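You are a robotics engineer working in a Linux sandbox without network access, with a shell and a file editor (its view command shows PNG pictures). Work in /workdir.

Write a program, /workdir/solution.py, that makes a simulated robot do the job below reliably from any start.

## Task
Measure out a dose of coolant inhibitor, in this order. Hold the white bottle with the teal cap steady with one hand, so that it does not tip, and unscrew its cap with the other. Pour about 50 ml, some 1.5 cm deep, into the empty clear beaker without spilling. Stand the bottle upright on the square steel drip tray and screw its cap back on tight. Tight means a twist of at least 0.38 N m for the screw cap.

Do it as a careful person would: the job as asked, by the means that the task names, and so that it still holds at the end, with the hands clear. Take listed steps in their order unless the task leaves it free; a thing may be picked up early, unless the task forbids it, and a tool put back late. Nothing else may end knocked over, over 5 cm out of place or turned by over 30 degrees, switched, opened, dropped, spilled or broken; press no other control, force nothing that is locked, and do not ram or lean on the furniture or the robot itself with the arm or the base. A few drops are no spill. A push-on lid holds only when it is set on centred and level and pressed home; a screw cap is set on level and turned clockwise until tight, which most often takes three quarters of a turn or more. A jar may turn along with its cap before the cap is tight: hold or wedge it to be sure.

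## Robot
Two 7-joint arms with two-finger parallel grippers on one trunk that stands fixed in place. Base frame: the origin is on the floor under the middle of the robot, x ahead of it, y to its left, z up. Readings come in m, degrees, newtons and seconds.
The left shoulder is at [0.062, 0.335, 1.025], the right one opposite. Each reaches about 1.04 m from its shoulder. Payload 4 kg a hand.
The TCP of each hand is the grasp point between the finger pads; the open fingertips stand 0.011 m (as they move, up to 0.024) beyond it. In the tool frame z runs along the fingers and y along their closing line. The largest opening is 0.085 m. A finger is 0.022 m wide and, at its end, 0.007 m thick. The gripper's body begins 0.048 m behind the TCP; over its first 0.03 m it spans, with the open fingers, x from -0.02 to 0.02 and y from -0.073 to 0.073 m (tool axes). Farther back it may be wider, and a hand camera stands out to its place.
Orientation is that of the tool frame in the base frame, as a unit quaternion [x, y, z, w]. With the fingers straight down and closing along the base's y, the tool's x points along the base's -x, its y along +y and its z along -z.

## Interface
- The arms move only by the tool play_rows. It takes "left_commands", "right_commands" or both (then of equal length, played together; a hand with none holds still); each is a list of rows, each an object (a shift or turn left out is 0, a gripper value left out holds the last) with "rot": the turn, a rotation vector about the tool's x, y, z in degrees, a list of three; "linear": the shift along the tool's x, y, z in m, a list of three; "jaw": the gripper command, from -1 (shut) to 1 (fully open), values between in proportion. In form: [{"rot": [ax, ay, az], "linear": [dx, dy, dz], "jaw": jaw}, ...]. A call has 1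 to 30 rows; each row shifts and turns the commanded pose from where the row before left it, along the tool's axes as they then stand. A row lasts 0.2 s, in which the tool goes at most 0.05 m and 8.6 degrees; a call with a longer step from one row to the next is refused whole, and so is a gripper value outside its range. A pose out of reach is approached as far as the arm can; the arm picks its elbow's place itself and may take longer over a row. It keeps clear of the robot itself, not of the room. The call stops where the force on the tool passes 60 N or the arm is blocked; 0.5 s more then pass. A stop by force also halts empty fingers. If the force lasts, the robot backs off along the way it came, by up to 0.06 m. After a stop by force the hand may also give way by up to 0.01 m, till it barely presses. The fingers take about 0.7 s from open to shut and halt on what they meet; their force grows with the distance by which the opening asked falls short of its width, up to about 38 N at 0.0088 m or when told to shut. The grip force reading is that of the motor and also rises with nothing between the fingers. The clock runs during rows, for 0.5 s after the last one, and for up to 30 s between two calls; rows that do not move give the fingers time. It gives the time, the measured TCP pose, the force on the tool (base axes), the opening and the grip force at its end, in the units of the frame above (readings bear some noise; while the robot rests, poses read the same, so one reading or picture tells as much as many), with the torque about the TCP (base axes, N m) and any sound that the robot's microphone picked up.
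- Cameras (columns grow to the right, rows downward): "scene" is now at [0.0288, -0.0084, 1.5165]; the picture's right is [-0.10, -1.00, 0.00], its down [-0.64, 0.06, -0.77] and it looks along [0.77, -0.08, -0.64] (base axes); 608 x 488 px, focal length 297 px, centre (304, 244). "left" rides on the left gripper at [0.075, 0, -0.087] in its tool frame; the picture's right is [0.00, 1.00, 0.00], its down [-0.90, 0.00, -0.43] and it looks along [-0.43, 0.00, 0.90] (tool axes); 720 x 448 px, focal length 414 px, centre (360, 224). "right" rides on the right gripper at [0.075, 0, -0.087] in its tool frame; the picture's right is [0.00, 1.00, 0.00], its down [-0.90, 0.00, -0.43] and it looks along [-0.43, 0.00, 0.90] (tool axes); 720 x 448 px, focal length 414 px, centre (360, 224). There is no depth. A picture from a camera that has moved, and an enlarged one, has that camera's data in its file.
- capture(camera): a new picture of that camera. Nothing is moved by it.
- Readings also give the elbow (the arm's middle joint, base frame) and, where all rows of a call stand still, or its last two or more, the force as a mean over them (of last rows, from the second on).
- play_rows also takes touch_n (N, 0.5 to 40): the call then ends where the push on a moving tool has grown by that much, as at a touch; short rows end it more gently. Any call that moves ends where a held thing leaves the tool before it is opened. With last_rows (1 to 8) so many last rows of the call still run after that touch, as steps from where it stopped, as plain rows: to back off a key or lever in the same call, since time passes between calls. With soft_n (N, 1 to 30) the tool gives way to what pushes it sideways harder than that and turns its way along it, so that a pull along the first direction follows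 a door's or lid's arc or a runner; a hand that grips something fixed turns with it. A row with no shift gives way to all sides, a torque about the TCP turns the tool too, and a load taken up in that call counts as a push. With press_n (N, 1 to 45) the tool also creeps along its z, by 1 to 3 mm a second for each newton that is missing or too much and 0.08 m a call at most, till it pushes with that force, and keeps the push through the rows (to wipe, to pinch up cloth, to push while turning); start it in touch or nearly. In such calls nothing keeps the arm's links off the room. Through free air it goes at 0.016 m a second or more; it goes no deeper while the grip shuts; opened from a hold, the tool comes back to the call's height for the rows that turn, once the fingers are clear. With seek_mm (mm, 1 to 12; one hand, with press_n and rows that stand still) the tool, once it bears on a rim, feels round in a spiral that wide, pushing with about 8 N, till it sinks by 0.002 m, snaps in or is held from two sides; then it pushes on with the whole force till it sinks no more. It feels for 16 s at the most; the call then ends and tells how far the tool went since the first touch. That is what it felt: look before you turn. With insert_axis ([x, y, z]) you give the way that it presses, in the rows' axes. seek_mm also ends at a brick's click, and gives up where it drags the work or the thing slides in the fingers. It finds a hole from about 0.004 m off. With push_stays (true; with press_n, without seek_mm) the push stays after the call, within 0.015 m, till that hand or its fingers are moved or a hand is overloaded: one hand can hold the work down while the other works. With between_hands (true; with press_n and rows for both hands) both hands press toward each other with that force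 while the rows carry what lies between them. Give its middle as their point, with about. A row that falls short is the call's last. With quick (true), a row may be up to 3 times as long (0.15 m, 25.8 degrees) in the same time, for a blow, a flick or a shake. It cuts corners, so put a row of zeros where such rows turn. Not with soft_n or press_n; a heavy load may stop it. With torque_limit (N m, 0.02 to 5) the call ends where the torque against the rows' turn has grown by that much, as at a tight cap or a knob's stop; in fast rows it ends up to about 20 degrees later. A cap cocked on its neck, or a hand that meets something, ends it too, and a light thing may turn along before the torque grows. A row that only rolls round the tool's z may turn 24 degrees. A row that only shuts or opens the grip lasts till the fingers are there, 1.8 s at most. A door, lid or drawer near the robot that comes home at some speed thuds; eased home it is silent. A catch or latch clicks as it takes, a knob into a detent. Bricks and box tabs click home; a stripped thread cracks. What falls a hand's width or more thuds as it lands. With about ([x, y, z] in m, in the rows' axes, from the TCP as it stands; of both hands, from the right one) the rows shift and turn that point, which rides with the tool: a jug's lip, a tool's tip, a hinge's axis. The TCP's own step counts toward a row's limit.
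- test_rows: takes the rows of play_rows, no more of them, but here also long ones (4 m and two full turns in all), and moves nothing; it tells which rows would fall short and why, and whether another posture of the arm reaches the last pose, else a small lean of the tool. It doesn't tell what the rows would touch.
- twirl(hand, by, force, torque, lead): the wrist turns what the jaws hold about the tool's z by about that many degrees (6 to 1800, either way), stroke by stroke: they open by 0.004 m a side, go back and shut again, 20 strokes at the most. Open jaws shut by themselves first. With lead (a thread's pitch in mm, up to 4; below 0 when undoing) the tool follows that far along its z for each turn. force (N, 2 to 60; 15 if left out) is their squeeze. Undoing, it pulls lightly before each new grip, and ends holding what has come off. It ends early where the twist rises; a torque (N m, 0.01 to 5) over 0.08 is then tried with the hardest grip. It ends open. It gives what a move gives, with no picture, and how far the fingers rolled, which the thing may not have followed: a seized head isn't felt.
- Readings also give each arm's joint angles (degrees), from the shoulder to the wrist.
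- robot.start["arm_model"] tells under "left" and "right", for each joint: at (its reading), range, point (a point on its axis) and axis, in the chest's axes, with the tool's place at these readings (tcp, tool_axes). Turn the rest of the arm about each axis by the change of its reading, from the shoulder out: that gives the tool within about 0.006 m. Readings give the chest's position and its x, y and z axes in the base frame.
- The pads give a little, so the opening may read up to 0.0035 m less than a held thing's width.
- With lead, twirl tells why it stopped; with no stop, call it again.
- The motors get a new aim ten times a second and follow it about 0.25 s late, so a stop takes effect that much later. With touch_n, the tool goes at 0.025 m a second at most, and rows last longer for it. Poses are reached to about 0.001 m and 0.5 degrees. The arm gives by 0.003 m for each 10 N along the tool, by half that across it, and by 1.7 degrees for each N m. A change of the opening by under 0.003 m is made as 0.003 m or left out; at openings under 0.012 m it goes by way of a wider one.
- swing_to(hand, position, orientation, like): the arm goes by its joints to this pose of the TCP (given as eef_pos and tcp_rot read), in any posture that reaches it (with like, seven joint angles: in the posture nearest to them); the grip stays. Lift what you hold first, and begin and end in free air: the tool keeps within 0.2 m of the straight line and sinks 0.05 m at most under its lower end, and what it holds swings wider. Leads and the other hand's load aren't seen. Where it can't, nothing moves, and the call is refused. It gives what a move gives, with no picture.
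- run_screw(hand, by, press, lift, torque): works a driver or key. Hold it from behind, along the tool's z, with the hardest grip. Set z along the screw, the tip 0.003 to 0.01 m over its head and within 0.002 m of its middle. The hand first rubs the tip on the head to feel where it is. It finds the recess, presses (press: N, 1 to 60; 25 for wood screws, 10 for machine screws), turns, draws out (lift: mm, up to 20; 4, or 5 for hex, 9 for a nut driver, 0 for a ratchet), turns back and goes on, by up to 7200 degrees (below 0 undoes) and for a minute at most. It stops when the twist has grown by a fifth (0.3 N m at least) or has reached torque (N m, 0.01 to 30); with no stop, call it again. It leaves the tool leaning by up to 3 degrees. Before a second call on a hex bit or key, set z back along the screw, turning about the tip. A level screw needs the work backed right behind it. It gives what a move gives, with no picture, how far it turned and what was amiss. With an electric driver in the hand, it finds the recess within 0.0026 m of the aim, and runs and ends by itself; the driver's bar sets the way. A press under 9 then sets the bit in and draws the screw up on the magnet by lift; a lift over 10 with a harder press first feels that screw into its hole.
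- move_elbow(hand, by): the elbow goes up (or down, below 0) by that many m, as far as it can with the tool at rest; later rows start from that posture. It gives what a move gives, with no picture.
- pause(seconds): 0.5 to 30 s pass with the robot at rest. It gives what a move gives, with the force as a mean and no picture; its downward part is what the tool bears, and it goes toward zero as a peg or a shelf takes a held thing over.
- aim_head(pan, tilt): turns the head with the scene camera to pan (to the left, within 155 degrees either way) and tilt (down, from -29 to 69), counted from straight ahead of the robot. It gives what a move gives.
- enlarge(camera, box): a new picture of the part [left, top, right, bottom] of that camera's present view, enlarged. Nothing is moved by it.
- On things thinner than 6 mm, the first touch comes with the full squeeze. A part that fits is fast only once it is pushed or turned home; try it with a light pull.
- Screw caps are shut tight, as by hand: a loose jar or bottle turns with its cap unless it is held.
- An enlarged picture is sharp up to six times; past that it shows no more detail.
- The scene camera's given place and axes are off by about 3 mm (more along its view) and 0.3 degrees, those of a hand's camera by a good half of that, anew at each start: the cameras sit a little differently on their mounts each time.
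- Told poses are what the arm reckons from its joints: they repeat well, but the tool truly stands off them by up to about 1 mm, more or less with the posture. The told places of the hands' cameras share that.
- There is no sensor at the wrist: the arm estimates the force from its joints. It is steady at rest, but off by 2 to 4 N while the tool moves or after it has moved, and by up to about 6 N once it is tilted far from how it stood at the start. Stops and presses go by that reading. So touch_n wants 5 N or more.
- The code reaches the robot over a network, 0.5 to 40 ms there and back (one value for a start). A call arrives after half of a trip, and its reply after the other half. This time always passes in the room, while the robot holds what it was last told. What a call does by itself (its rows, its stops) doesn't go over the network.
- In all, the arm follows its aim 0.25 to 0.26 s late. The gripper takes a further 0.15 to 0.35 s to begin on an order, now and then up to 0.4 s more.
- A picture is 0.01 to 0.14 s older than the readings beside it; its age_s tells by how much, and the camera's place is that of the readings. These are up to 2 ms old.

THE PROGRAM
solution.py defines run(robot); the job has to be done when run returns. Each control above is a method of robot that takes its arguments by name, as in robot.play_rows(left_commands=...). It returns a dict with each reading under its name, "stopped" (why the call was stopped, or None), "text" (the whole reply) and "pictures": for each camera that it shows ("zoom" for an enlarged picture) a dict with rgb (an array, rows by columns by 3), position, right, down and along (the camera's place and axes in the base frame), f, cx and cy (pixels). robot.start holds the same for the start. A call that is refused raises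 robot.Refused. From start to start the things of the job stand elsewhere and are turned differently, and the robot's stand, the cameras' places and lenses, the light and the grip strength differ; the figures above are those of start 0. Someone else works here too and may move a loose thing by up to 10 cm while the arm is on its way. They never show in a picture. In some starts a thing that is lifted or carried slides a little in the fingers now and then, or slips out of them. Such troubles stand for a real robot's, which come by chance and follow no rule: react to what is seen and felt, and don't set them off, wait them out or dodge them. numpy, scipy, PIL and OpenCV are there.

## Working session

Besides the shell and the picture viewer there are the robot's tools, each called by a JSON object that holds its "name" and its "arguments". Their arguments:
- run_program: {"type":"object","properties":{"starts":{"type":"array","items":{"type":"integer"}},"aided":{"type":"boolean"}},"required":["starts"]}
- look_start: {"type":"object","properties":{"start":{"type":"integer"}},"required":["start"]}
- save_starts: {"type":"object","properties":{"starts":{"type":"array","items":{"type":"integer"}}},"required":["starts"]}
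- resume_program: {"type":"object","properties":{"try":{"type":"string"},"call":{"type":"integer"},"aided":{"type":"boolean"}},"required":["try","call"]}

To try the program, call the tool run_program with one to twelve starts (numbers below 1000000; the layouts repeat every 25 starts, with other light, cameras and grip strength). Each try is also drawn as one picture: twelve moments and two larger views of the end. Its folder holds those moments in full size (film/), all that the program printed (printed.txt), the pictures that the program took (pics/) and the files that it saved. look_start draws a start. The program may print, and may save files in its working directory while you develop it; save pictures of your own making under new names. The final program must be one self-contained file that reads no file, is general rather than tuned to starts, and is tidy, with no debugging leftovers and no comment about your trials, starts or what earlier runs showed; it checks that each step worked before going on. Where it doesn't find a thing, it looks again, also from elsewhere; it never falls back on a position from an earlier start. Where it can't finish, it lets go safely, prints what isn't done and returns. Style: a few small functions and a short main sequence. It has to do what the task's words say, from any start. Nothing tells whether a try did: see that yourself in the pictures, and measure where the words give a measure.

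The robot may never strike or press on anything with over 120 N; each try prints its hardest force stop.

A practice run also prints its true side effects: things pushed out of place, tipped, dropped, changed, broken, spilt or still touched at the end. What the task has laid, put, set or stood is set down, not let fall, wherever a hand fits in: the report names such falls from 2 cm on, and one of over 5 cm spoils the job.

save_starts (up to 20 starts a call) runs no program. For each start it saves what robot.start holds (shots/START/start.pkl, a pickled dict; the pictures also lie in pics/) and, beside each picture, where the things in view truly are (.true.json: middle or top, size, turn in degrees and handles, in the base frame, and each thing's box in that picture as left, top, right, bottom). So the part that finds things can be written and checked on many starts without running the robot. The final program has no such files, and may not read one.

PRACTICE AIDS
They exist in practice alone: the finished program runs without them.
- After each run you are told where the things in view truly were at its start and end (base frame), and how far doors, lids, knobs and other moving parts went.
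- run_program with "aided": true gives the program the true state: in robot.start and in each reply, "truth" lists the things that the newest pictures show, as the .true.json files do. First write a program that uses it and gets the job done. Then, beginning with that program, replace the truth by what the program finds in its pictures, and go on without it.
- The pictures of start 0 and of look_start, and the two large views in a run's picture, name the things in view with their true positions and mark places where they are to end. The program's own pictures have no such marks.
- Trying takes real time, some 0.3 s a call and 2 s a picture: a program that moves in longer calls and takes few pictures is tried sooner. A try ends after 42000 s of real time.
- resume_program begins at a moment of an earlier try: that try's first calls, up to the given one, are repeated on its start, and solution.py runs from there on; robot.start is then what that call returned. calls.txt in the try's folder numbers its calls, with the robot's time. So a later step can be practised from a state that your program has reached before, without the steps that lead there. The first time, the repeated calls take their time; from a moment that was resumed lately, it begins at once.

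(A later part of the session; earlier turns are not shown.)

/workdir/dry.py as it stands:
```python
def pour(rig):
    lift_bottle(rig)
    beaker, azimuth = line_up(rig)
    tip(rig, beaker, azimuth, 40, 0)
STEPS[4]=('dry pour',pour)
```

```bash
cd /workdir && wc -l core.py see.py job.py dev.py dry.py && cat core.py
```

```text
  153 core.py
  199 see.py
  380 job.py
   78 dev.py
    5 dry.py
  815 total
"""Measure out a dose of inhibitor: the right hand holds and pours the bottle, the left works its cap."""
import cv2
import numpy as np
from scipy.ndimage import distance_transform_edt, map_coordinates
from scipy.spatial.transform import Rotation

UP = np.array([0.0, 0.0, 1.0])
SHOULDER = {"left": np.array([0.062, 0.335]), "right": np.array([0.062, -0.335])}

# The bench and the things on it (m); heights count from a thing's foot, the cap's from the bottle's.
BENCH = 0.86
BODY_R, BAND_LOW, BAND_HIGH, BODY_TOP = 0.034, 0.035, 0.1042, 0.125
NECK_R, NECK_BORE, NECK_LOW, NECK_TOP = 0.020, 0.018, 0.150, 0.170
CAP_R, CAP_LOW, CAP_TOP, THREAD_PITCH, LOOSE_RISE = 0.0235, 0.157, 0.173, 0.004, 0.003
BEAKER_R, BEAKER_BORE, BEAKER_FLOOR, BEAKER_H = 0.0335, 0.032, 0.005, 0.095
TRAY_HALF, TRAY_FLOOR, TRAY_RIM = 0.10, 0.007, 0.018

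DOSE_DEPTH = 0.015
TIGHT_TORQUE = 0.8
GRIP_HEIGHT, CARRY_LIFT = 0.065, 0.125
OPEN = {"left": 0.6, "right": 1.0}


class Unfinished(Exception):
    """A step that could not be done."""


# ---------------------------------------------------------------- poses: 4 x 4 matrices in the base frame

def heading(azimuth):
    return np.array([np.cos(np.radians(azimuth)), np.sin(np.radians(azimuth)), 0.0])


def bearing(vector):
    return np.degrees(np.arctan2(vector[1], vector[0]))


def apart(a, b):
    return np.linalg.norm(a[:2] - b[:2])


def frame(position=(0, 0, 0), turn=(0, 0, 0)):
    pose = np.eye(4)
    pose[:3, :3], pose[:3, 3] = Rotation.from_rotvec(turn, degrees=True).as_matrix(), position
    return pose


def upright(foot, azimuth, back=0.0, lift=0.0):
    """The pose of an upright thing whose hand points along the azimuth."""
    return frame(foot + lift * UP - back * heading(azimuth), azimuth * UP)


def hand_pose(height, pitch, depth):
    """A hand pitched down, its camera on top, with a thing's axis this deep beyond the TCP."""
    return frame(height * UP, (0, 90 + pitch, 0)) @ frame((0, 0, -depth), (0, 0, 180))


GRIP = {"left": hand_pose((CAP_LOW + CAP_TOP) / 2, 60, 0.008), "right": hand_pose(GRIP_HEIGHT, 10, 0.0)}
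REST = {"left": (upright(np.array([0.45, 0.52, 1.03]), -10), [10, 0, 45, 90, -15, 72, 35]),
        "right": (upright(np.array([0.58, -0.56, 1.085]), 10), [-75, 35, -45, 120, 45, -35, -10])}


class Rig:
    """The robot. A hand is moved by giving poses for the thing that it holds, or is to hold."""

    def __init__(self, robot):
        self.robot, self.state = robot, robot.start
        self.head = robot.start["pictures"]["scene"]
        self.grip = dict(GRIP)
        self.camera_error = {camera: np.zeros(3) for camera in ("scene", "left", "right")}
        self.fresh_grip_look = np.eye(4)
        self.places = {}

    def call(self, control, **arguments):
        reply = getattr(self.robot, control)(**arguments)
        if "left_eef_pos" in reply:
            self.state = reply
        return reply

    def tool(self, hand):
        turn = Rotation.from_quat(self.state[f"{hand}_tcp_rot"]).as_rotvec(degrees=True)
        return frame(self.state[f"{hand}_eef_pos"], turn)

    def held(self, hand):
        return self.tool(hand) @ np.linalg.inv(self.grip[hand])

    def place(self, hand):
        """The foot and the azimuth of the thing in the hand."""
        pose = self.held(hand)
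        return pose[:3, 3], bearing(pose[:3, 0])

    def holds(self, hand, radius):
        return abs(self.state[f"{hand}_gripper_width"] - 2 * radius) < 0.005

    def rows(self, hand, poses, step, degrees, start=None):
        tool, rows = self.tool(hand) if start is None else start @ self.grip[hand], []
        for pose in poses:
            change = np.linalg.inv(tool) @ pose @ self.grip[hand]
            shift, turn = change[:3, 3], Rotation.from_matrix(change[:3, :3]).as_rotvec(degrees=True)
            count = int(np.ceil(max(np.linalg.norm(shift) / step, np.linalg.norm(turn) / degrees, 1)))
            for done in range(count):
                linear = shift @ frame(turn=turn * done / count)[:3, :3] / count
                rows.append({"rot": (turn / count).tolist(), "linear": linear.tolist()})
            tool = tool @ change
        return rows

    def move(self, hand, poses, step=0.03, degrees=8.0, start=None, **options):
        """Go through the poses; tell why the hand was stopped, or None."""
        rows = self.rows(hand, poses, step, degrees, start)
        for first in range(0, len(rows), 30):
            stopped = self.call("play_rows", **{f"{hand}_commands": rows[first:first + 30]}, **options)["stopped"]
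            if stopped:
                return stopped
        return None

    def go(self, hand, poses, **options):
        """A move that has to arrive."""
        stopped = self.move(hand, poses, **options)
        if stopped or np.linalg.norm((self.tool(hand) - poses[-1] @ self.grip[hand])[:3, 3]) > 0.01:
            raise Unfinished(f"the {hand} hand did not arrive ({stopped or 'out of reach'})")

    def reaches(self, hand, poses):
        rows = self.rows(hand, poses, 0.4, 45)
        return "fall short" not in self.call("test_rows", **{f"{hand}_commands": rows})["text"]

    def shut(self, hand):
        self.call("play_rows", **{f"{hand}_commands": [{"jaw": -1.0}]})

    def release(self, hand):
        self.call("play_rows", **{f"{hand}_commands": [{"jaw": OPEN[hand]}]})
        self.grip[hand] = GRIP[hand]

    def swing_to_rest(self, hand):
        pose, joints = REST[hand]
        tool = pose @ GRIP[hand]
        self.call("swing_to", hand=hand, position=tool[:3, 3].tolist(), like=joints,
                  orientation=Rotation.from_matrix(tool[:3, :3]).as_quat().tolist())

    def corrected(self, camera, picture):
        """The picture with its camera's place put right; a hand camera's error rides with the tool."""
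        axes = np.eye(3) if camera == "scene" else self.tool(camera)[:3, :3]
        return {**picture, "position": picture["position"] - axes @ self.camera_error[camera]}

    def picture(self, camera):
        return self.corrected(camera, self.call("capture", camera=camera)["pictures"][camera])

    def close_up(self, point, radius):
        """An enlarged head picture of what lies within the radius round a point."""
        size = np.array(self.head["rgb"].shape[1::-1])
        half = radius * self.head["f"] / ((point - self.head["position"]) @ self.head["along"]) * size / size[1]
        middle = np.clip(project(self.head, point), half, size - half)
        box = [int(v) for v in np.r_[middle - half, middle + half]]
        return self.corrected("scene", self.call("enlarge", camera="scene", box=box)["pictures"]["zoom"])
```

```bash
cd /workdir && cat see.py
```

```text
# ---------------------------------------------------------------- seeing: outlines fitted to pictures

def project(picture, points):
    ray = points - picture["position"]
    depth = np.maximum(ray @ picture["along"], 1e-3)
    return np.stack([picture["cx"] + picture["f"] * (ray @ picture["right"]) / depth,
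                     picture["cy"] + picture["f"] * (ray @ picture["down"]) / depth], axis=-1)


def colours(picture):
    return np.log(picture["rgb"] + np.float32(12)).transpose(2, 0, 1)


def whiteness(picture):
    return colours(picture).min(axis=0)


def tealness(picture):
    red, green, blue = colours(picture)
    return np.minimum(green, blue) - red


def colourfulness(picture):
    return np.ptp(colours(picture), axis=0)


def yellowness(picture):
    red, green, blue = colours(picture)
    return (red + green) / 2 - blue


def sample(image, pixels):
    """The image's values at rows of pixels; NaN outside the picture."""
    return map_coordinates(image, [pixels[..., 1] - 0.5, pixels[..., 0] - 0.5], order=1, cval=np.nan)


class View:
    """One shade of a picture, probed across outlines at a given scale (m)."""

    def __init__(self, picture, shade, near, scale):
        self.picture = picture
        self.gap = max(scale * picture["f"] / np.linalg.norm(near - picture["position"]), 1.2)
        self.image = cv2.GaussianBlur(shade(picture), (0, 0), 0.55 * self.gap)

    def at(self, points):
        return sample(self.image, project(self.picture, points))

    def across(self, curves, gaps):
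        """The shade beside the curves, so many gaps to their left as they run in the picture."""
        pixels = project(self.picture, curves)
        left = np.gradient(pixels, axis=-2)[..., ::-1] * [1, -1]
        left *= self.gap / (np.linalg.norm(left, axis=-1, keepdims=True) + 1e-9)
        return [sample(self.image, pixels + g * left) for g in gaps]

    def edge(self, curves, full):
        """How much higher the shade is on the curves' left, as a share of a full step."""
        left, right = self.across(curves, (1, -1))
        return np.nan_to_num(np.tanh((left - right) / full)).mean(axis=-1)

    def ridge(self, curves, full):
        left, middle, right = self.across(curves, (2, 0, -2))
        return np.nan_to_num(np.tanh((middle - np.maximum(left, right)) / full)).mean(axis=-1)


class Round:
    """Trial poses of a round thing; angles round its axis count from the side that faces the camera."""

    def __init__(self, picture, feet, axes=UP):
        self.feet, self.axes = feet[:, None], np.broadcast_to(axes, feet.shape)[:, None]
        sight = picture["position"] - self.feet
        self.eye_height = (sight * self.axes).sum(axis=-1)
        front = sight - self.eye_height[..., None] * self.axes
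        self.eye_distance = np.linalg.norm(front, axis=-1) + 1e-12
        self.front = front / self.eye_distance[..., None]
        self.side = np.cross(self.axes, self.front)

    def on_axis(self, height):
        return (self.feet + height * self.axes).mean(axis=(0, 1))

    def points(self, radius, height, angle):
        radius, height, angle = (np.atleast_1d(v)[..., None] for v in (radius, height, angle))
        return self.feet + height * self.axes + radius * (np.cos(angle) * self.front + np.sin(angle) * self.side)

    def arc(self, radius, height, start=0, end=351, count=40):
        return self.points(radius, height, np.radians(np.linspace(start, end, count)))

    def flanks(self, low, high, count=8):
        """The outline of the wall between two (radius, height), with the thing on its left."""
        radius, height = np.linspace(low, high, count).T
        slope = (low[0] - high[0]) / (high[1] - low[1])
        angle = np.arccos(np.clip((radius - slope * (self.eye_height - height)) / self.eye_distance, -1, 1))
        return self.points(radius, height, angle), self.points(radius, height, -angle)[:, ::-1]


def best_fit(score, guess, span, scale, finest=0.0006):
    """Search round the guess (all in m), coarse to fine; give the best values and their score."""
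    best, span = np.array(guess, float), np.array(span, float)
    while True:
        steps = [np.linspace(-s, s, 2 * int(np.ceil(s / scale)) + 1) for s in span]
        trials = best + np.stack(np.meshgrid(*steps), axis=-1).reshape(-1, len(best))
        scores = score(trials, max(scale, finest))
        best = trials[np.argmax(scores)]
        if scale < 0.3 * finest:
            return best, float(scores.max())
        span, scale = np.minimum(span, scale), scale / 2


def bottle_score(picture, bottle, scale):
    """A white shoulder over a teal band and, from farther off, the white foot below the band."""
    view = View(picture, whiteness, bottle.on_axis(BAND_HIGH), scale)
    shoulder = [*bottle.flanks((BODY_R, BAND_HIGH + 0.003), (BODY_R, BODY_TOP)),
                *bottle.flanks((BODY_R, BODY_TOP), (BODY_R - 0.005, BODY_TOP + 0.009))]
    parts = [view.edge(bottle.arc(BODY_R, BAND_HIGH, -50, 50, 20), 1.0), np.mean([view.edge(c, 0.5) for c in shoulder], 0)]
    if bottle.eye_distance.mean() > 0.14:
        parts.append(view.edge(bottle.arc(BODY_R, BAND_LOW, 50, -50, 20), 0.7))
    return np.mean(parts, axis=0)


def fit_bottle(picture, near, span):
    """From close by the height is fitted too, as the camera's own error then counts."""
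    close = np.linalg.norm(picture["position"] - near) < 0.4
    best, quality = best_fit(lambda feet, scale: bottle_score(picture, Round(picture, feet), scale),
                             near, [span, span, 0.004 * close], 0.004 if close else 0.006)
    return np.array([*best[:2], near[2]]), quality


def fit_beaker(picture, near, span):
    def score(feet, scale):
        view = View(picture, whiteness, near, max(scale, 0.0012))
        return view.ridge(Round(picture, feet).arc(BEAKER_R, BEAKER_H - 0.001), 0.15)
    return best_fit(score, near, [span, span, 0], 0.0035)


def fit_cap(picture, near, span):
    def score(feet, scale):
        view = View(picture, tealness, near + UP * CAP_TOP, scale)
        return view.edge(Round(picture, feet).arc(CAP_R, CAP_TOP), 0.4)
    return best_fit(score, near, [span, span, 0.006], 0.003, 0.0004)


def fit_neck(picture, near, span):
    def score(feet, scale):
        view = View(picture, whiteness, near + UP * NECK_TOP, scale)
        return view.edge(Round(picture, feet).arc(NECK_BORE, NECK_TOP, 351, 0), 0.3)
    return best_fit(score, near, [span, span, 0], 0.002)


def fit_tray(picture, near, span):
    """A grey square on the teal bench; the third value searched is its turn, as a length along the rim."""
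    def square(trials, half):
        middle = np.c_[trials[:, :2], np.full(len(trials), BENCH + 0.8 * TRAY_RIM)][:, None, None]
        angle = (trials[:, 2:] / TRAY_HALF + np.arange(4) * np.pi / 2)[..., None, None]
        out = np.cos(angle) * heading(0) + np.sin(angle) * heading(90)
        return middle + half * (out + np.linspace(0.75, -0.75, 6)[:, None] * np.cross(UP, out))

    def score(trials, scale):
        view = View(picture, colourfulness, near, scale)
        coloured_inside = view.at(square(trials, 0.6 * TRAY_HALF)[:, :, ::2]) > 0.3
        return view.edge(square(trials, TRAY_HALF), 0.2).mean(axis=1) - coloured_inside.mean(axis=(1, 2))
    best, quality = best_fit(score, [*near[:2], 0], [span, span, TRAY_HALF * np.pi / 4], 0.014, 0.005)
    return np.array([*best[:2], BENCH + TRAY_FLOOR]), quality


def fit_held_bottle(picture, pose):
    """The bottle near this pose, shifted and leant along the hand, as it can slide between the pads."""
    pivot, lever = BODY_TOP - 0.007, 0.02

    def placed(trials):
        lean = trials[:, 3:] / lever
        axes = np.sin(lean) * heading(0) + np.cos(lean) * UP
        return trials[:, :3] + pivot * (UP - axes), axes

    def score(trials, scale):
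        feet, axes = (v @ pose[:3, :3].T for v in placed(trials))
        return bottle_score(picture, Round(picture, feet + pose[:3, 3], axes), scale)
    best, quality = best_fit(score, np.zeros(4), [0.01, 0.002, 0.014, 0.002], 0.002, 0.0003)
    return frame(placed(best[None])[0][0], (0, np.degrees(best[3] / lever), 0)), quality


def liquid_depth(picture, empty, beaker):
    """The depth of the liquid, from its tint on the beaker's near wall, and whether any has come at all."""
    heights = np.arange(0, 0.05, 0.0005)
    wall = np.concatenate([Round(picture, beaker[None]).arc(BEAKER_BORE, h, -45, 45) for h in heights])
    now, before = (View(p, yellowness, beaker, 0.0005).at(wall) for p in (picture, empty))
    tint = np.nanmean(now - before, axis=1)
    fall = np.convolve(tint, [-0.25] * 4 + [0.25] * 4, "same")[4:-4]
    top, bottom = heights[4:-4][[np.argmax(fall), np.argmin(fall)]]
    depth = top - bottom if fall.max() > 0.025 else 0.0
    return max(depth, 0.0), tint[heights > BEAKER_FLOOR].mean() > 0.012


def free_spots(picture, near):
    """Places on the bench with bare teal all round them, nearest first."""
    x, y = np.meshgrid(np.arange(0.45, 0.95, 0.01), np.arange(-0.6, 0.6, 0.01))
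    grid = np.stack([x, y, np.full_like(x, BENCH)], axis=-1)
    bare = View(picture, tealness, near, 0.003).at(grid) > 0.25
    return sorted(grid[distance_transform_edt(bare, 0.01) > 0.055], key=lambda spot: apart(spot, near))
```

```bash
cd /workdir && cat job.py
```

```text
# ---------------------------------------------------------------- finding things

FITS = {"bottle": (fit_bottle, 0.6), "beaker": (fit_beaker, 0.4), "tray": (fit_tray, 0.5)}
TILES = [np.array([0.72, y, BENCH]) for y in (0.0, -0.38, 0.38, -0.19, 0.19)]


def glances(rig, near):
    """Pictures to search, each with the middle and the span of its search; the later ones from elsewhere."""
    if near is not None:
        yield rig.close_up(near + 0.06 * UP, 0.2), near, 0.11
        foot, azimuth = rig.place("right")
        rig.go("right", [upright(foot, azimuth, lift=max(BENCH + 0.2 - foot[2], 0)), REST["right"][0]], step=0.025)
    for tile in TILES:
        yield rig.close_up(tile + 0.06 * UP, 0.22), tile, 0.25
    for aside in (30, 60):
        rig.go("right", [REST["right"][0] @ frame(turn=aside * UP)])
        picture = rig.picture("right")
        for tile in TILES[:3]:
            yield picture, tile, 0.25


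def locate(rig, name):
    fit, least = FITS[name]
    for picture, middle, span in glances(rig, rig.places.get(name)):
        foot, quality = fit(picture, middle, span)
        if quality > least:
            rig.places[name] = foot
            return foot
    raise Unfinished(f"the {name} was not found")


# ---------------------------------------------------------------- the bottle

WAY_IN = [(0.10, 0.16), (0.10, 0.0), (0.05, 0.0), (0.0, 0.0)]


def hand_gap(foot, azimuth, beaker):
    """The room that the open hand, coming in at this azimuth, leaves to the beaker."""
    outline = [(0.0, 0.056)] + [(s, 0.076) for s in np.arange(0.04, 0.18, 0.02)] + \
              [(s, 0.05) for s in np.arange(0.2, 0.44, 0.03)]
    return min(apart(foot - s * heading(azimuth), beaker) - r for s, r in outline) - BEAKER_R


def way_in(rig, foot, stages, lowest=-45):
    """An azimuth at which the right hand gets to this foot, clear of the beaker and easy for the arm, or None."""
    easy = bearing(foot[:2] - SHOULDER["right"]) + 15
    gaps = {a: hand_gap(foot, a, rig.places["beaker"]) for a in range(lowest, 91, 5)}
    for azimuth in sorted(gaps, key=lambda a: abs(a - easy) - 3000 * min(gaps[a], 0.025)):
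        if gaps[azimuth] > 0.004 and rig.reaches("right", [upright(foot, azimuth, *stage) for stage in stages]):
            return azimuth
    return None


def close_in(rig, foot, azimuth, stages):
    """Come up to the bottle, looking at each stage, and grip it; False if it isn't there."""
    for back, lift in stages:
        rig.go("right", [upright(foot, azimuth, back, lift)])
        seen, quality = fit_bottle(rig.picture("right"), foot, 0.02)
        if quality < 0.55 or apart(seen, foot) > (0.02 if back else 0.006):
            return False
        foot = seen
    rig.shut("right")
    rig.fresh_grip_look, quality = fit_held_bottle(rig.picture("right"), rig.held("right"))
    rig.places["bottle"] = np.array([*rig.place("right")[0][:2], foot[2]])
    return rig.holds("right", BODY_R) and quality > 0.5


def back_off(rig):
    """Open the right hand and draw it back and up from a standing bottle."""
    rig.release("right")
    foot, azimuth = rig.place("right")
    if foot[2] < BENCH + 0.15:
        back = max(0.08 - apart(foot, rig.places["bottle"]), 0.0)
        rig.go("right", [upright(foot, azimuth, back), upright(foot, azimuth, back, BENCH + 0.16 - foot[2])])


def take_bottle(rig):
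    for _ in range(4):
        locate(rig, "beaker")
        foot = locate(rig, "bottle")
        azimuth = way_in(rig, foot, WAY_IN)
        if azimuth is None:
            raise Unfinished("there is no way in to the bottle")
        if close_in(rig, foot, azimuth, WAY_IN):
            return
        back_off(rig)
    raise Unfinished("the bottle could not be gripped")


def grip_is_good(rig):
    """Allow for how the bottle has slid in the fingers; False if that is too much to work with."""
    nominal = rig.tool("right") @ np.linalg.inv(GRIP["right"])
    look, quality = fit_held_bottle(rig.picture("right"), nominal)
    if quality < 0.5 or not rig.holds("right", BODY_R):
        return False
    slide = look @ np.linalg.inv(rig.fresh_grip_look)
    rig.grip["right"] = np.linalg.inv(slide) @ GRIP["right"]
    return slide[2, 3] > -0.015 and abs(slide[0, 2]) < 0.15


def lower(rig, hand, foot, azimuth):
    """Go down till the held thing stands; tell whether it was felt to."""
    return bool(rig.move(hand, [upright(foot, azimuth, lift=-0.01)], step=0.004, touch_n=6))


def stand_bottle(rig, foot, azimuth):
    """Stand the carried bottle on this foot."""
    rig.go("right", [upright(foot, azimuth, lift=CARRY_LIFT)], step=0.02, degrees=6)
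    for lift in (0.06, 0.015):
        if not grip_is_good(rig):
            break
        rig.go("right", [upright(foot, azimuth, lift=lift)], step=0.015)
    lower(rig, "right", foot, azimuth)
    rig.places["bottle"] = foot


def lift_bottle(rig):
    """Lift the bottle clear of everything; where it slips, stand it back and take it anew."""
    for _ in range(4):
        foot, azimuth = rig.place("right")
        for lift, step in ((0.025, 0.005), (0.06, 0.008), (CARRY_LIFT, 0.015)):
            if rig.move("right", [upright(foot, azimuth, lift=lift)], step=step) or not grip_is_good(rig):
                break
        else:
            return
        if rig.state["right_gripper_width"] > NECK_R:
            lower(rig, "right", foot, azimuth)
        back_off(rig)
        take_bottle(rig)
    raise Unfinished("the bottle keeps slipping")


def regrip_bottle(rig):
    """Let the bottle settle on its foot and hold it anew."""
    foot, azimuth = rig.places["bottle"], rig.place("right")[1]
    rig.release("right")
    if not close_in(rig, foot, azimuth, WAY_IN[-1:]):
        back_off(rig)
        take_bottle(rig)


def draw_bottle_near(rig):
    """Where the left hand can't work the cap as the bottle is held, stand it on a bare spot where it can."""
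    def handy(foot, azimuth):
        return apart(foot, SHOULDER["left"]) < 0.75 and azimuth is not None and azimuth > 14

    if handy(*rig.place("right")):
        return
    lift_bottle(rig)
    beaker = locate(rig, "beaker")
    for spot in free_spots(rig.picture("scene"), np.array([0.67, 0.03, BENCH])):
        if apart(spot, beaker) > 0.13 and handy(spot, 15):
            azimuth = way_in(rig, spot, [(0, CARRY_LIFT), (0, 0), (0.08, 0)], lowest=15)
            if azimuth is not None:
                stand_bottle(rig, spot, azimuth)
                return regrip_bottle(rig)
    raise Unfinished("there is no bare spot in reach of both hands")


def stand_on_tray(rig):
    for _ in range(4):
        tray = locate(rig, "tray")
        spot = tray - 0.035 * heading(bearing(tray[:2] - SHOULDER["right"]))
        azimuth = way_in(rig, spot, [(0, CARRY_LIFT), (0, 0)], lowest=10)
        if azimuth is None:
            raise Unfinished("the tray is out of reach")
        rig.go("right", [upright(spot, azimuth, lift=CARRY_LIFT)], step=0.02, degrees=6)
        if apart(locate(rig, "tray"), tray) < 0.015:
            stand_bottle(rig, spot, azimuth)
            return regrip_bottle(rig)
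    raise Unfinished("the tray does not stay in its place")


# ---------------------------------------------------------------- the cap

def sweep(foot, start, end, pitch=0.0):
    """Poses that turn the cap about its axis, rising with a thread of this pitch."""
    azimuths = np.linspace(start, end, int(abs(end - start) / 8) + 2)
    return [upright(foot, a, lift=pitch * (a - start) / 360) for a in azimuths]


def stroke_ends(rig, foot):
    """The left hand's azimuths at the ends of a stroke: round its arm's line, short of the other hand."""
    middle = bearing(foot[:2] - SHOULDER["left"])
    for half in (48, 36, 24):
        high = min(middle + half, rig.place("right")[1] - 5)
        ends = high - 2 * half, high
        if rig.reaches("left", [upright(foot, high, lift=0.05), *sweep(foot, *ends[::-1])[::2]]):
            return ends
    raise Unfinished("the cap is out of reach")


def see_cap(rig, foot):
    seen, quality = fit_cap(rig.picture("left"), foot, 0.012)
    if quality < 0.4:
        raise Unfinished("the cap is not where it should be")
    return seen


def sight_cap(rig, foot, low, high):
    """Look at the cap from both ends of the stroke, which tells its place from the camera's own error."""
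    rig.go("left", [upright(foot, high, lift=0.09), upright(foot, high, lift=0.035)])
    first = see_cap(rig, foot)
    rig.go("left", sweep(foot + 0.035 * UP, high, low))
    second = see_cap(rig, foot)
    at_high, at_low = (frame(turn=a * UP)[:3, :3] for a in (high, low))
    error = np.linalg.lstsq(at_high - at_low, first - second, rcond=1e-6)[0]
    error[2] = (first[2] + second[2]) / 2 - foot[2]
    rig.camera_error["left"] += error @ GRIP["left"][:3, :3]
    return (first + second - (at_high + at_low) @ error) / 2


def twist(rig, foot, start, end, **options):
    """Grip the cap and turn it along its thread; tell why it stopped, or None."""
    rig.shut("left")
    if not rig.holds("left", CAP_R):
        raise Unfinished("the fingers missed the cap")
    poses = sweep(foot, start, end, THREAD_PITCH)
    return rig.move("left", poses[1:], start=poses[0], **options)


def look_at_neck(rig, foot, azimuth):
    """With the cap held aside, see how it lies in the fingers and where the open neck is."""
    rig.go("left", [upright(foot, azimuth, 0.06, 0.035)])
    picture = rig.picture("left")
    cap, cap_quality = fit_cap(picture, rig.place("left")[0], 0.012)
    if cap_quality < 0.3 or not rig.holds("left", CAP_R):
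        raise Unfinished("the cap has slipped from the fingers")
    rig.grip["left"] = np.linalg.inv(upright(cap, azimuth)) @ rig.tool("left")
    neck, neck_quality = fit_neck(picture, foot, 0.012)
    if neck_quality < 0.4:
        raise Unfinished("the bottle's mouth was not seen")
    return neck


def unscrew(rig):
    low, high = stroke_ends(rig, rig.places["bottle"])
    foot = sight_cap(rig, rig.places["bottle"], low, high)
    for turned in np.arange(0, 1100, high - low):
        cap = foot + UP * min(THREAD_PITCH * turned / 360, LOOSE_RISE)
        rig.go("left", sweep(cap, rig.place("left")[1], low))
        if twist(rig, cap, low, high):
            raise Unfinished("the cap does not turn")
        if turned + high - low > 300 and not rig.move("left", [upright(cap, high, lift=0.012)], step=0.0015, touch_n=8):
            rig.go("left", [upright(foot, high, lift=0.035)], step=0.008)
            look_at_neck(rig, foot, high)
            return rig.go("left", [upright(foot, high, 0.06, 0.14), REST["left"][0]])
        rig.release("left")
    raise Unfinished("the cap does not come off")


def seat_cap(rig, foot, azimuth):
    """Set the cap on the neck and let it settle there; give the foot under the neck."""
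    for _ in range(4):
        neck = look_at_neck(rig, foot, azimuth)
        rig.go("left", [upright(neck, azimuth, lift=0.035), upright(neck, azimuth, lift=0.022)], step=0.015)
        rig.move("left", [upright(neck, azimuth, lift=-0.004)], step=0.002, touch_n=6)
        if rig.place("left")[0][2] < foot[2] + LOOSE_RISE + 0.005:
            rig.release("left")
            return neck
        rig.go("left", [upright(neck, azimuth, lift=0.035)], step=0.008)
    raise Unfinished("the cap does not go onto the neck")


def screw_on(rig):
    foot = rig.places["bottle"]
    low, high = stroke_ends(rig, foot)
    rig.go("left", [upright(foot, high, 0.06, 0.14)])
    foot = seat_cap(rig, foot, high)
    turned = 0.0
    while turned < 1100:
        cap = foot + UP * max(LOOSE_RISE - THREAD_PITCH * turned / 360, 0.0)
        rig.go("left", sweep(cap, rig.place("left")[1], high))
        stopped = twist(rig, cap, high, low, degrees=4, torque_limit=TIGHT_TORQUE)
        stroke = high - rig.place("left")[1]
        turned += stroke
        rig.release("left")
        if stopped and stroke < 15:
            return
    raise Unfinished("the cap does not come tight")


# ---------------------------------------------------------------- pouring

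def pouring(beaker, azimuth, tilt):
    """The bottle tilted to the hand's left, its lip over the beaker and as low as the hand allows."""
    above = np.interp(tilt, [0, 40, 50, 60, 70, 80, 90], [0.20, 0.16, 0.11, 0.06, 0.032, 0.019, 0.014])
    lip = beaker + UP * (BEAKER_H + above) - 0.012 * heading(azimuth + 90)
    return upright(lip, azimuth) @ frame(turn=(-tilt, 0, 0)) @ frame((0, -NECK_R, -NECK_TOP))


def tip(rig, beaker, azimuth, start, end, degrees=5):
    tilts = np.linspace(start, end, int(abs(end - start) / degrees - 1e-6) + 2)[1:]
    rig.go("right", [pouring(beaker, azimuth, tilt) for tilt in tilts])


def trim_head(rig):
    """Learn the head camera's error from where it sees the mouth of the upright bottle in the hand."""
    foot = rig.place("right")[0]
    picture = rig.close_up(foot + NECK_TOP * UP, 0.07)
    seen, quality = fit_neck(picture, foot, 0.02)
    if quality > 0.4:
        ray = foot + NECK_TOP * UP - picture["position"]
        rig.camera_error["scene"] += seen - foot - ray * (ray @ (seen - foot)) / (ray @ ray)


def line_up(rig):
    """Bring the half tilted bottle over the beaker; give the beaker's foot and the hand's azimuth."""
    for _ in range(4):
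        beaker = locate(rig, "beaker")
        azimuth = next((a for a in (0, 10, 20, 30, 40, -10, 50, 60)
                        if rig.reaches("right", [pouring(beaker, a, t) for t in range(0, 101, 10)])), None)
        if azimuth is None:
            raise Unfinished("the beaker is out of reach")
        rig.go("right", [pouring(beaker, azimuth, 0)], step=0.02, degrees=6)
        grip_is_good(rig)
        trim_head(rig)
        tip(rig, beaker, azimuth, 0, 40)
        seen, quality = fit_beaker(rig.close_up(beaker + 0.05 * UP, 0.085), beaker, 0.025)
        if quality > 0.4:
            return seen, azimuth
        tip(rig, beaker, azimuth, 40, 0)
        rig.go("right", [pouring(beaker - 0.15 * heading(azimuth + 90), azimuth, 0)], step=0.02)
    raise Unfinished("the beaker was not seen under the bottle")


def pour(rig):
    lift_bottle(rig)
    beaker, azimuth = line_up(rig)
    tilt, depth, rise, wet = 50, 0.0, 0.0, False
    tip(rig, beaker, azimuth, 40, tilt)
    empty = rig.close_up(beaker + 0.05 * UP, 0.085)
    while depth + rise < DOSE_DEPTH and tilt < 100:
        if rise < 0.001:
            step = 1 if wet else 2
            tip(rig, beaker, azimuth, tilt, tilt + step)
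            tilt += step
        else:
            rig.call("pause", seconds=0.5)
        seen, wet = liquid_depth(rig.close_up(beaker + 0.05 * UP, 0.085), empty, beaker)
        depth, rise = seen, min(seen - depth, 0.003)
    tip(rig, beaker, azimuth, tilt, 50)
    depth, _ = liquid_depth(rig.close_up(beaker + 0.05 * UP, 0.085), empty, beaker)
    tip(rig, beaker, azimuth, 50, 0)
    print(f"The dose stands {1000 * depth:.0f} mm deep.")


# ---------------------------------------------------------------- the job

def look_round(rig):
    for hand in REST:
        rig.swing_to_rest(hand)
    rig.call("aim_head", pan=0, tilt=40)
    rig.head = rig.picture("scene")
    locate(rig, "tray")


def let_go(rig):
    rig.release("left")
    foot, azimuth = rig.place("left")
    rig.go("left", [upright(foot, azimuth, lift=0.1), REST["left"][0]])
    back_off(rig)


STEPS = [("look round", look_round), ("take hold of the bottle", take_bottle),
         ("bring it in reach of both hands", draw_bottle_near), ("unscrew the cap", unscrew),
         ("pour the dose", pour), ("stand the bottle on the tray", stand_on_tray), ("screw the cap on tight", screw_on)]


def run(robot):
    rig = Rig(robot)
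    for number, (_, step) in enumerate(STEPS):
        try:
            step(rig)
        except (Unfinished, robot.Refused) as trouble:
            print(f"Stopped, as {trouble}. Not done: {', '.join(name for name, _ in STEPS[number:])}.")
            break
    let_go(rig)
```

```bash
cd /workdir && cat dev.py dry.py mk.sh off.py mont.py; ls runs | tail -40
```

```text
# ======== dev logging
import builtins, time as _time, json as _json, traceback as _tb
_LOG=open('log.txt','w'); _T0=_time.time(); TRUTH={}; _S={'t':0,'n':0,'rig':None}
NAMES={'inhibitor bottle':'bottle','screw cap':'cap','clean beaker':'beaker','drip tray':'tray'}
def print(*a):
    builtins.print('[%4.0f %5.1f #%d]'%(_time.time()-_T0,_S['t'],_S['n']),*a,file=_LOG,flush=True)
def mm(v,k=1): return np.round(np.asarray(v,float)*1e3,k).tolist()
def _note(r):
    for t in r.get('truth',[]) or []:
        if 'centre' in t and t['name'] in NAMES:
            n=NAMES[t['name']]
            if n in('beaker','tray') and n in TRUTH and apart(np.array(t['centre']),np.array(TRUTH[n]['centre']))>0.003: print('   MOVED',n,TRUTH[n]['centre'],t['centre'],t['tilt'])
            TRUTH[n]=t
def foot_of(n):
    t=TRUTH[n]; return np.array([t['centre'][0],t['centre'][1],t['foot_top_z'][0]])
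_call=Rig.call
def _logged(self,control,**k):
    _S['rig']=self; _S['n']+=1
    r=_call(self,control,**k); _note(r); _S['t']=r.get('time_s',_S['t'])
    extra=[(a,r[a]) for a in r if any(w in a for w in ('sound','reach','short','heard','microphone'))]
    if r.get('stopped') or (extra and control!='test_rows'): print('   !',control,str(r.get('stopped'))[:110],extra)
    if control=='test_rows' and 'fall short' in r['text']: print('   (no reach)',r['text'][:0])
    if r.get('pictures') and r.get('truth'):
        with open('truth.jsonl','a') as f:
            f.write(_json.dumps({'n':_S['n'],'cam':list(r['pictures'])[0],'truth':[t for t in r['truth'] if t['name'] in NAMES]})+'\n')
    return r
Rig.call=_logged
def hand(h):
    L=_S['rig'].state; f,a=_S['rig'].place(h)
    return '%s %s az%.1f F%s T%s w%.4f q%s'%(h[0],mm(f),a,L[h+'_force'],L[h+'_torque'],L[h+'_gripper_width'],np.round(L[h+'_joint angles']).astype(int).tolist())
def capstate():
    if 'cap' not in TRUTH or 'bottle' not in TRUTH: return ''
    c,b=TRUTH['cap'],TRUTH['bottle']
    return 'cap-b %s yaw %s/%s tilt %s/%s bz %s'%(mm(np.subtract(c['centre'],b['centre'])-[0,0,.08],0),c['yaw'],b['yaw'],c['tilt'],b['tilt'],b['foot_top_z'][0])
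def wrap(name,after):
    f=globals()[name]
    def g(*a,**k):
        try: r=f(*a,**k)
        except Exception as e:
            print(name,'RAISED',repr(e)); raise
        s=after(r,*a,**k)
        if s is not None: print(name,s)
        return r
    globals()[name]=g; return g
def _err(n,dz=0):
    def f(r,pic,near,span):
        if r[1]<0.25 and span>0.2: return None
        e=mm(r[0]-foot_of(n)+[0,0,dz]) if n in TRUTH else ''
        return '%s q%.2f moved %s err %s'%(mm(r[0],0),r[1],mm(r[0]-near) if span<0.2 else '',e)
    return f
for _n in ('bottle','beaker','tray'): FITS[_n]=(wrap('fit_'+_n,_err(_n)),FITS[_n][1])
wrap('fit_cap',_err('cap',0.157)); wrap('fit_neck',_err('bottle'))
wrap('fit_held_bottle',lambda r,p,pose:'q%.2f'%r[1] if r[1]<0.75 else None)
def _g(r,rig):
    M=GRIP['right']@np.linalg.inv(rig.grip['right']); c=(rig.held('right')@[0,0,.085,1])[:3]
    return '%s slide %s lean %.1f'%(r,mm(M[:3,3]),np.degrees(M[0,2]))+(' err %s'%mm(c-TRUTH['bottle']['centre']) if 'bottle' in TRUTH else '') if (not r or abs(M[2,3])>0.001) else None
wrap('grip_is_good',_g)
wrap('way_in',lambda r,*a,**k:r); wrap('stroke_ends',lambda r,*a:np.round(r))
wrap('close_in',lambda r,*a:'%s %s'%(r,hand('right'))); wrap('lower',lambda r,rig,h,foot,az:'%s dz %s'%(r,mm(rig.place(h)[0][2]-foot[2])))
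wrap('sight_cap',lambda r,rig,*a:'%s camerr %s'%(mm(r),mm(rig.camera_error['left'])))
wrap('trim_head',lambda r,rig:mm(rig.camera_error['scene']))
wrap('line_up',lambda r,rig:'az %s %s'%(r[1],hand('right')))
def _tw(r,rig,*a,**k):
    s=hand('left')+' | R F%s T%s'%(rig.state['right_force'],rig.state['right_torque'])
    if TRUTH and PEEK: rig.picture('left'); s+='\n          '+capstate()
    return s
wrap('twist',_tw); wrap('seat_cap',_tw)
wrap('liquid_depth',lambda r,*a:'%.1f wet %s tilt %.1f'%(r[0]*1e3,r[1],np.degrees(np.arccos(_S['rig'].held('right')[2,2]))))
PEEK=True
def _step(name,f):
    def g(rig):
        print('==',name)
        try: return f(rig)
        except Unfinished: raise
        except Exception: print(_tb.format_exc()); raise
    return name,g
def pour(rig):
    lift_bottle(rig)
    beaker, azimuth = line_up(rig)
    tip(rig, beaker, azimuth, 40, 0)
STEPS[4]=('dry pour',pour)
#!/bin/bash
cd /workdir; cat core.py see.py job.py dev.py "$@" > solution.py; echo 'STEPS=[_step(*s) for s in STEPS]' >> solution.py; python -m py_compile solution.py
import glob,json,time,sys,os
exec(open('/workdir/core.py').read()+open('/workdir/see.py').read())
from PIL import Image
from ov import load,draw
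def pics(d):
    F=[f for f in sorted(glob.glob(d+'/pics/*.png')) if not os.path.basename(f).startswith('000')]
    T=[json.loads(l) for l in open(d+'/truth.jsonl')]
    assert len(F)==len(T),(d,len(F),len(T))
    known={}; out=[]
    for f,t in zip(F,T):
        for x in t['truth']: known[x['name']]=x
        out.append((f,t['cam'],dict(known)))
    return out
def foot(t): return np.array([t['centre'][0],t['centre'][1],t['foot_top_z'][0]])
RUNS=sorted(glob.glob('/workdir/runs/01[012]_*'))
import sys
from PIL import Image, ImageDraw
def mont(files,out,cols=3,scale=1.0):
    ims=[Image.open(f).convert('RGB') for f in files]
    w=int(max(i.width for i in ims)*scale); h=int(max(i.height for i in ims)*scale)
    rows=(len(ims)+cols-1)//cols
    W=Image.new('RGB',(w*min(cols,len(ims)),h*rows))
    for k,(i,f) in enumerate(zip(ims,files)):
        i=i.resize((int(i.width*scale),int(i.height*scale)),Image.LANCZOS)
        ImageDraw.Draw(i).text((3,3),'/'.join(f.split('/')[-3::2]),fill=(255,255,0))
        W.paste(i,((k%cols)*w,(k//cols)*h))
    W.save(out)
if __name__=='__main__':
    mont(sys.argv[3:],'/workdir/v/m.png',int(sys.argv[1]),float(sys.argv[2]))
010_start1
010_start11
010_start17
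010_start8
011_start10
011_start12
011_start13
011_start2
011_start25
011_start3
011_start4
011_start5
011_start6
011_start7
011_start9
012_start14
012_start15
012_start16
012_start18
012_start19
012_start20
012_start21
012_start22
012_start23
012_start24
013_start0
013_start1
013_start6
014_start10
014_start12
014_start17
014_start2
014_start20
014_start22
014_start3
014_start4
014_start5
014_start7
014_start8
014_start9
```

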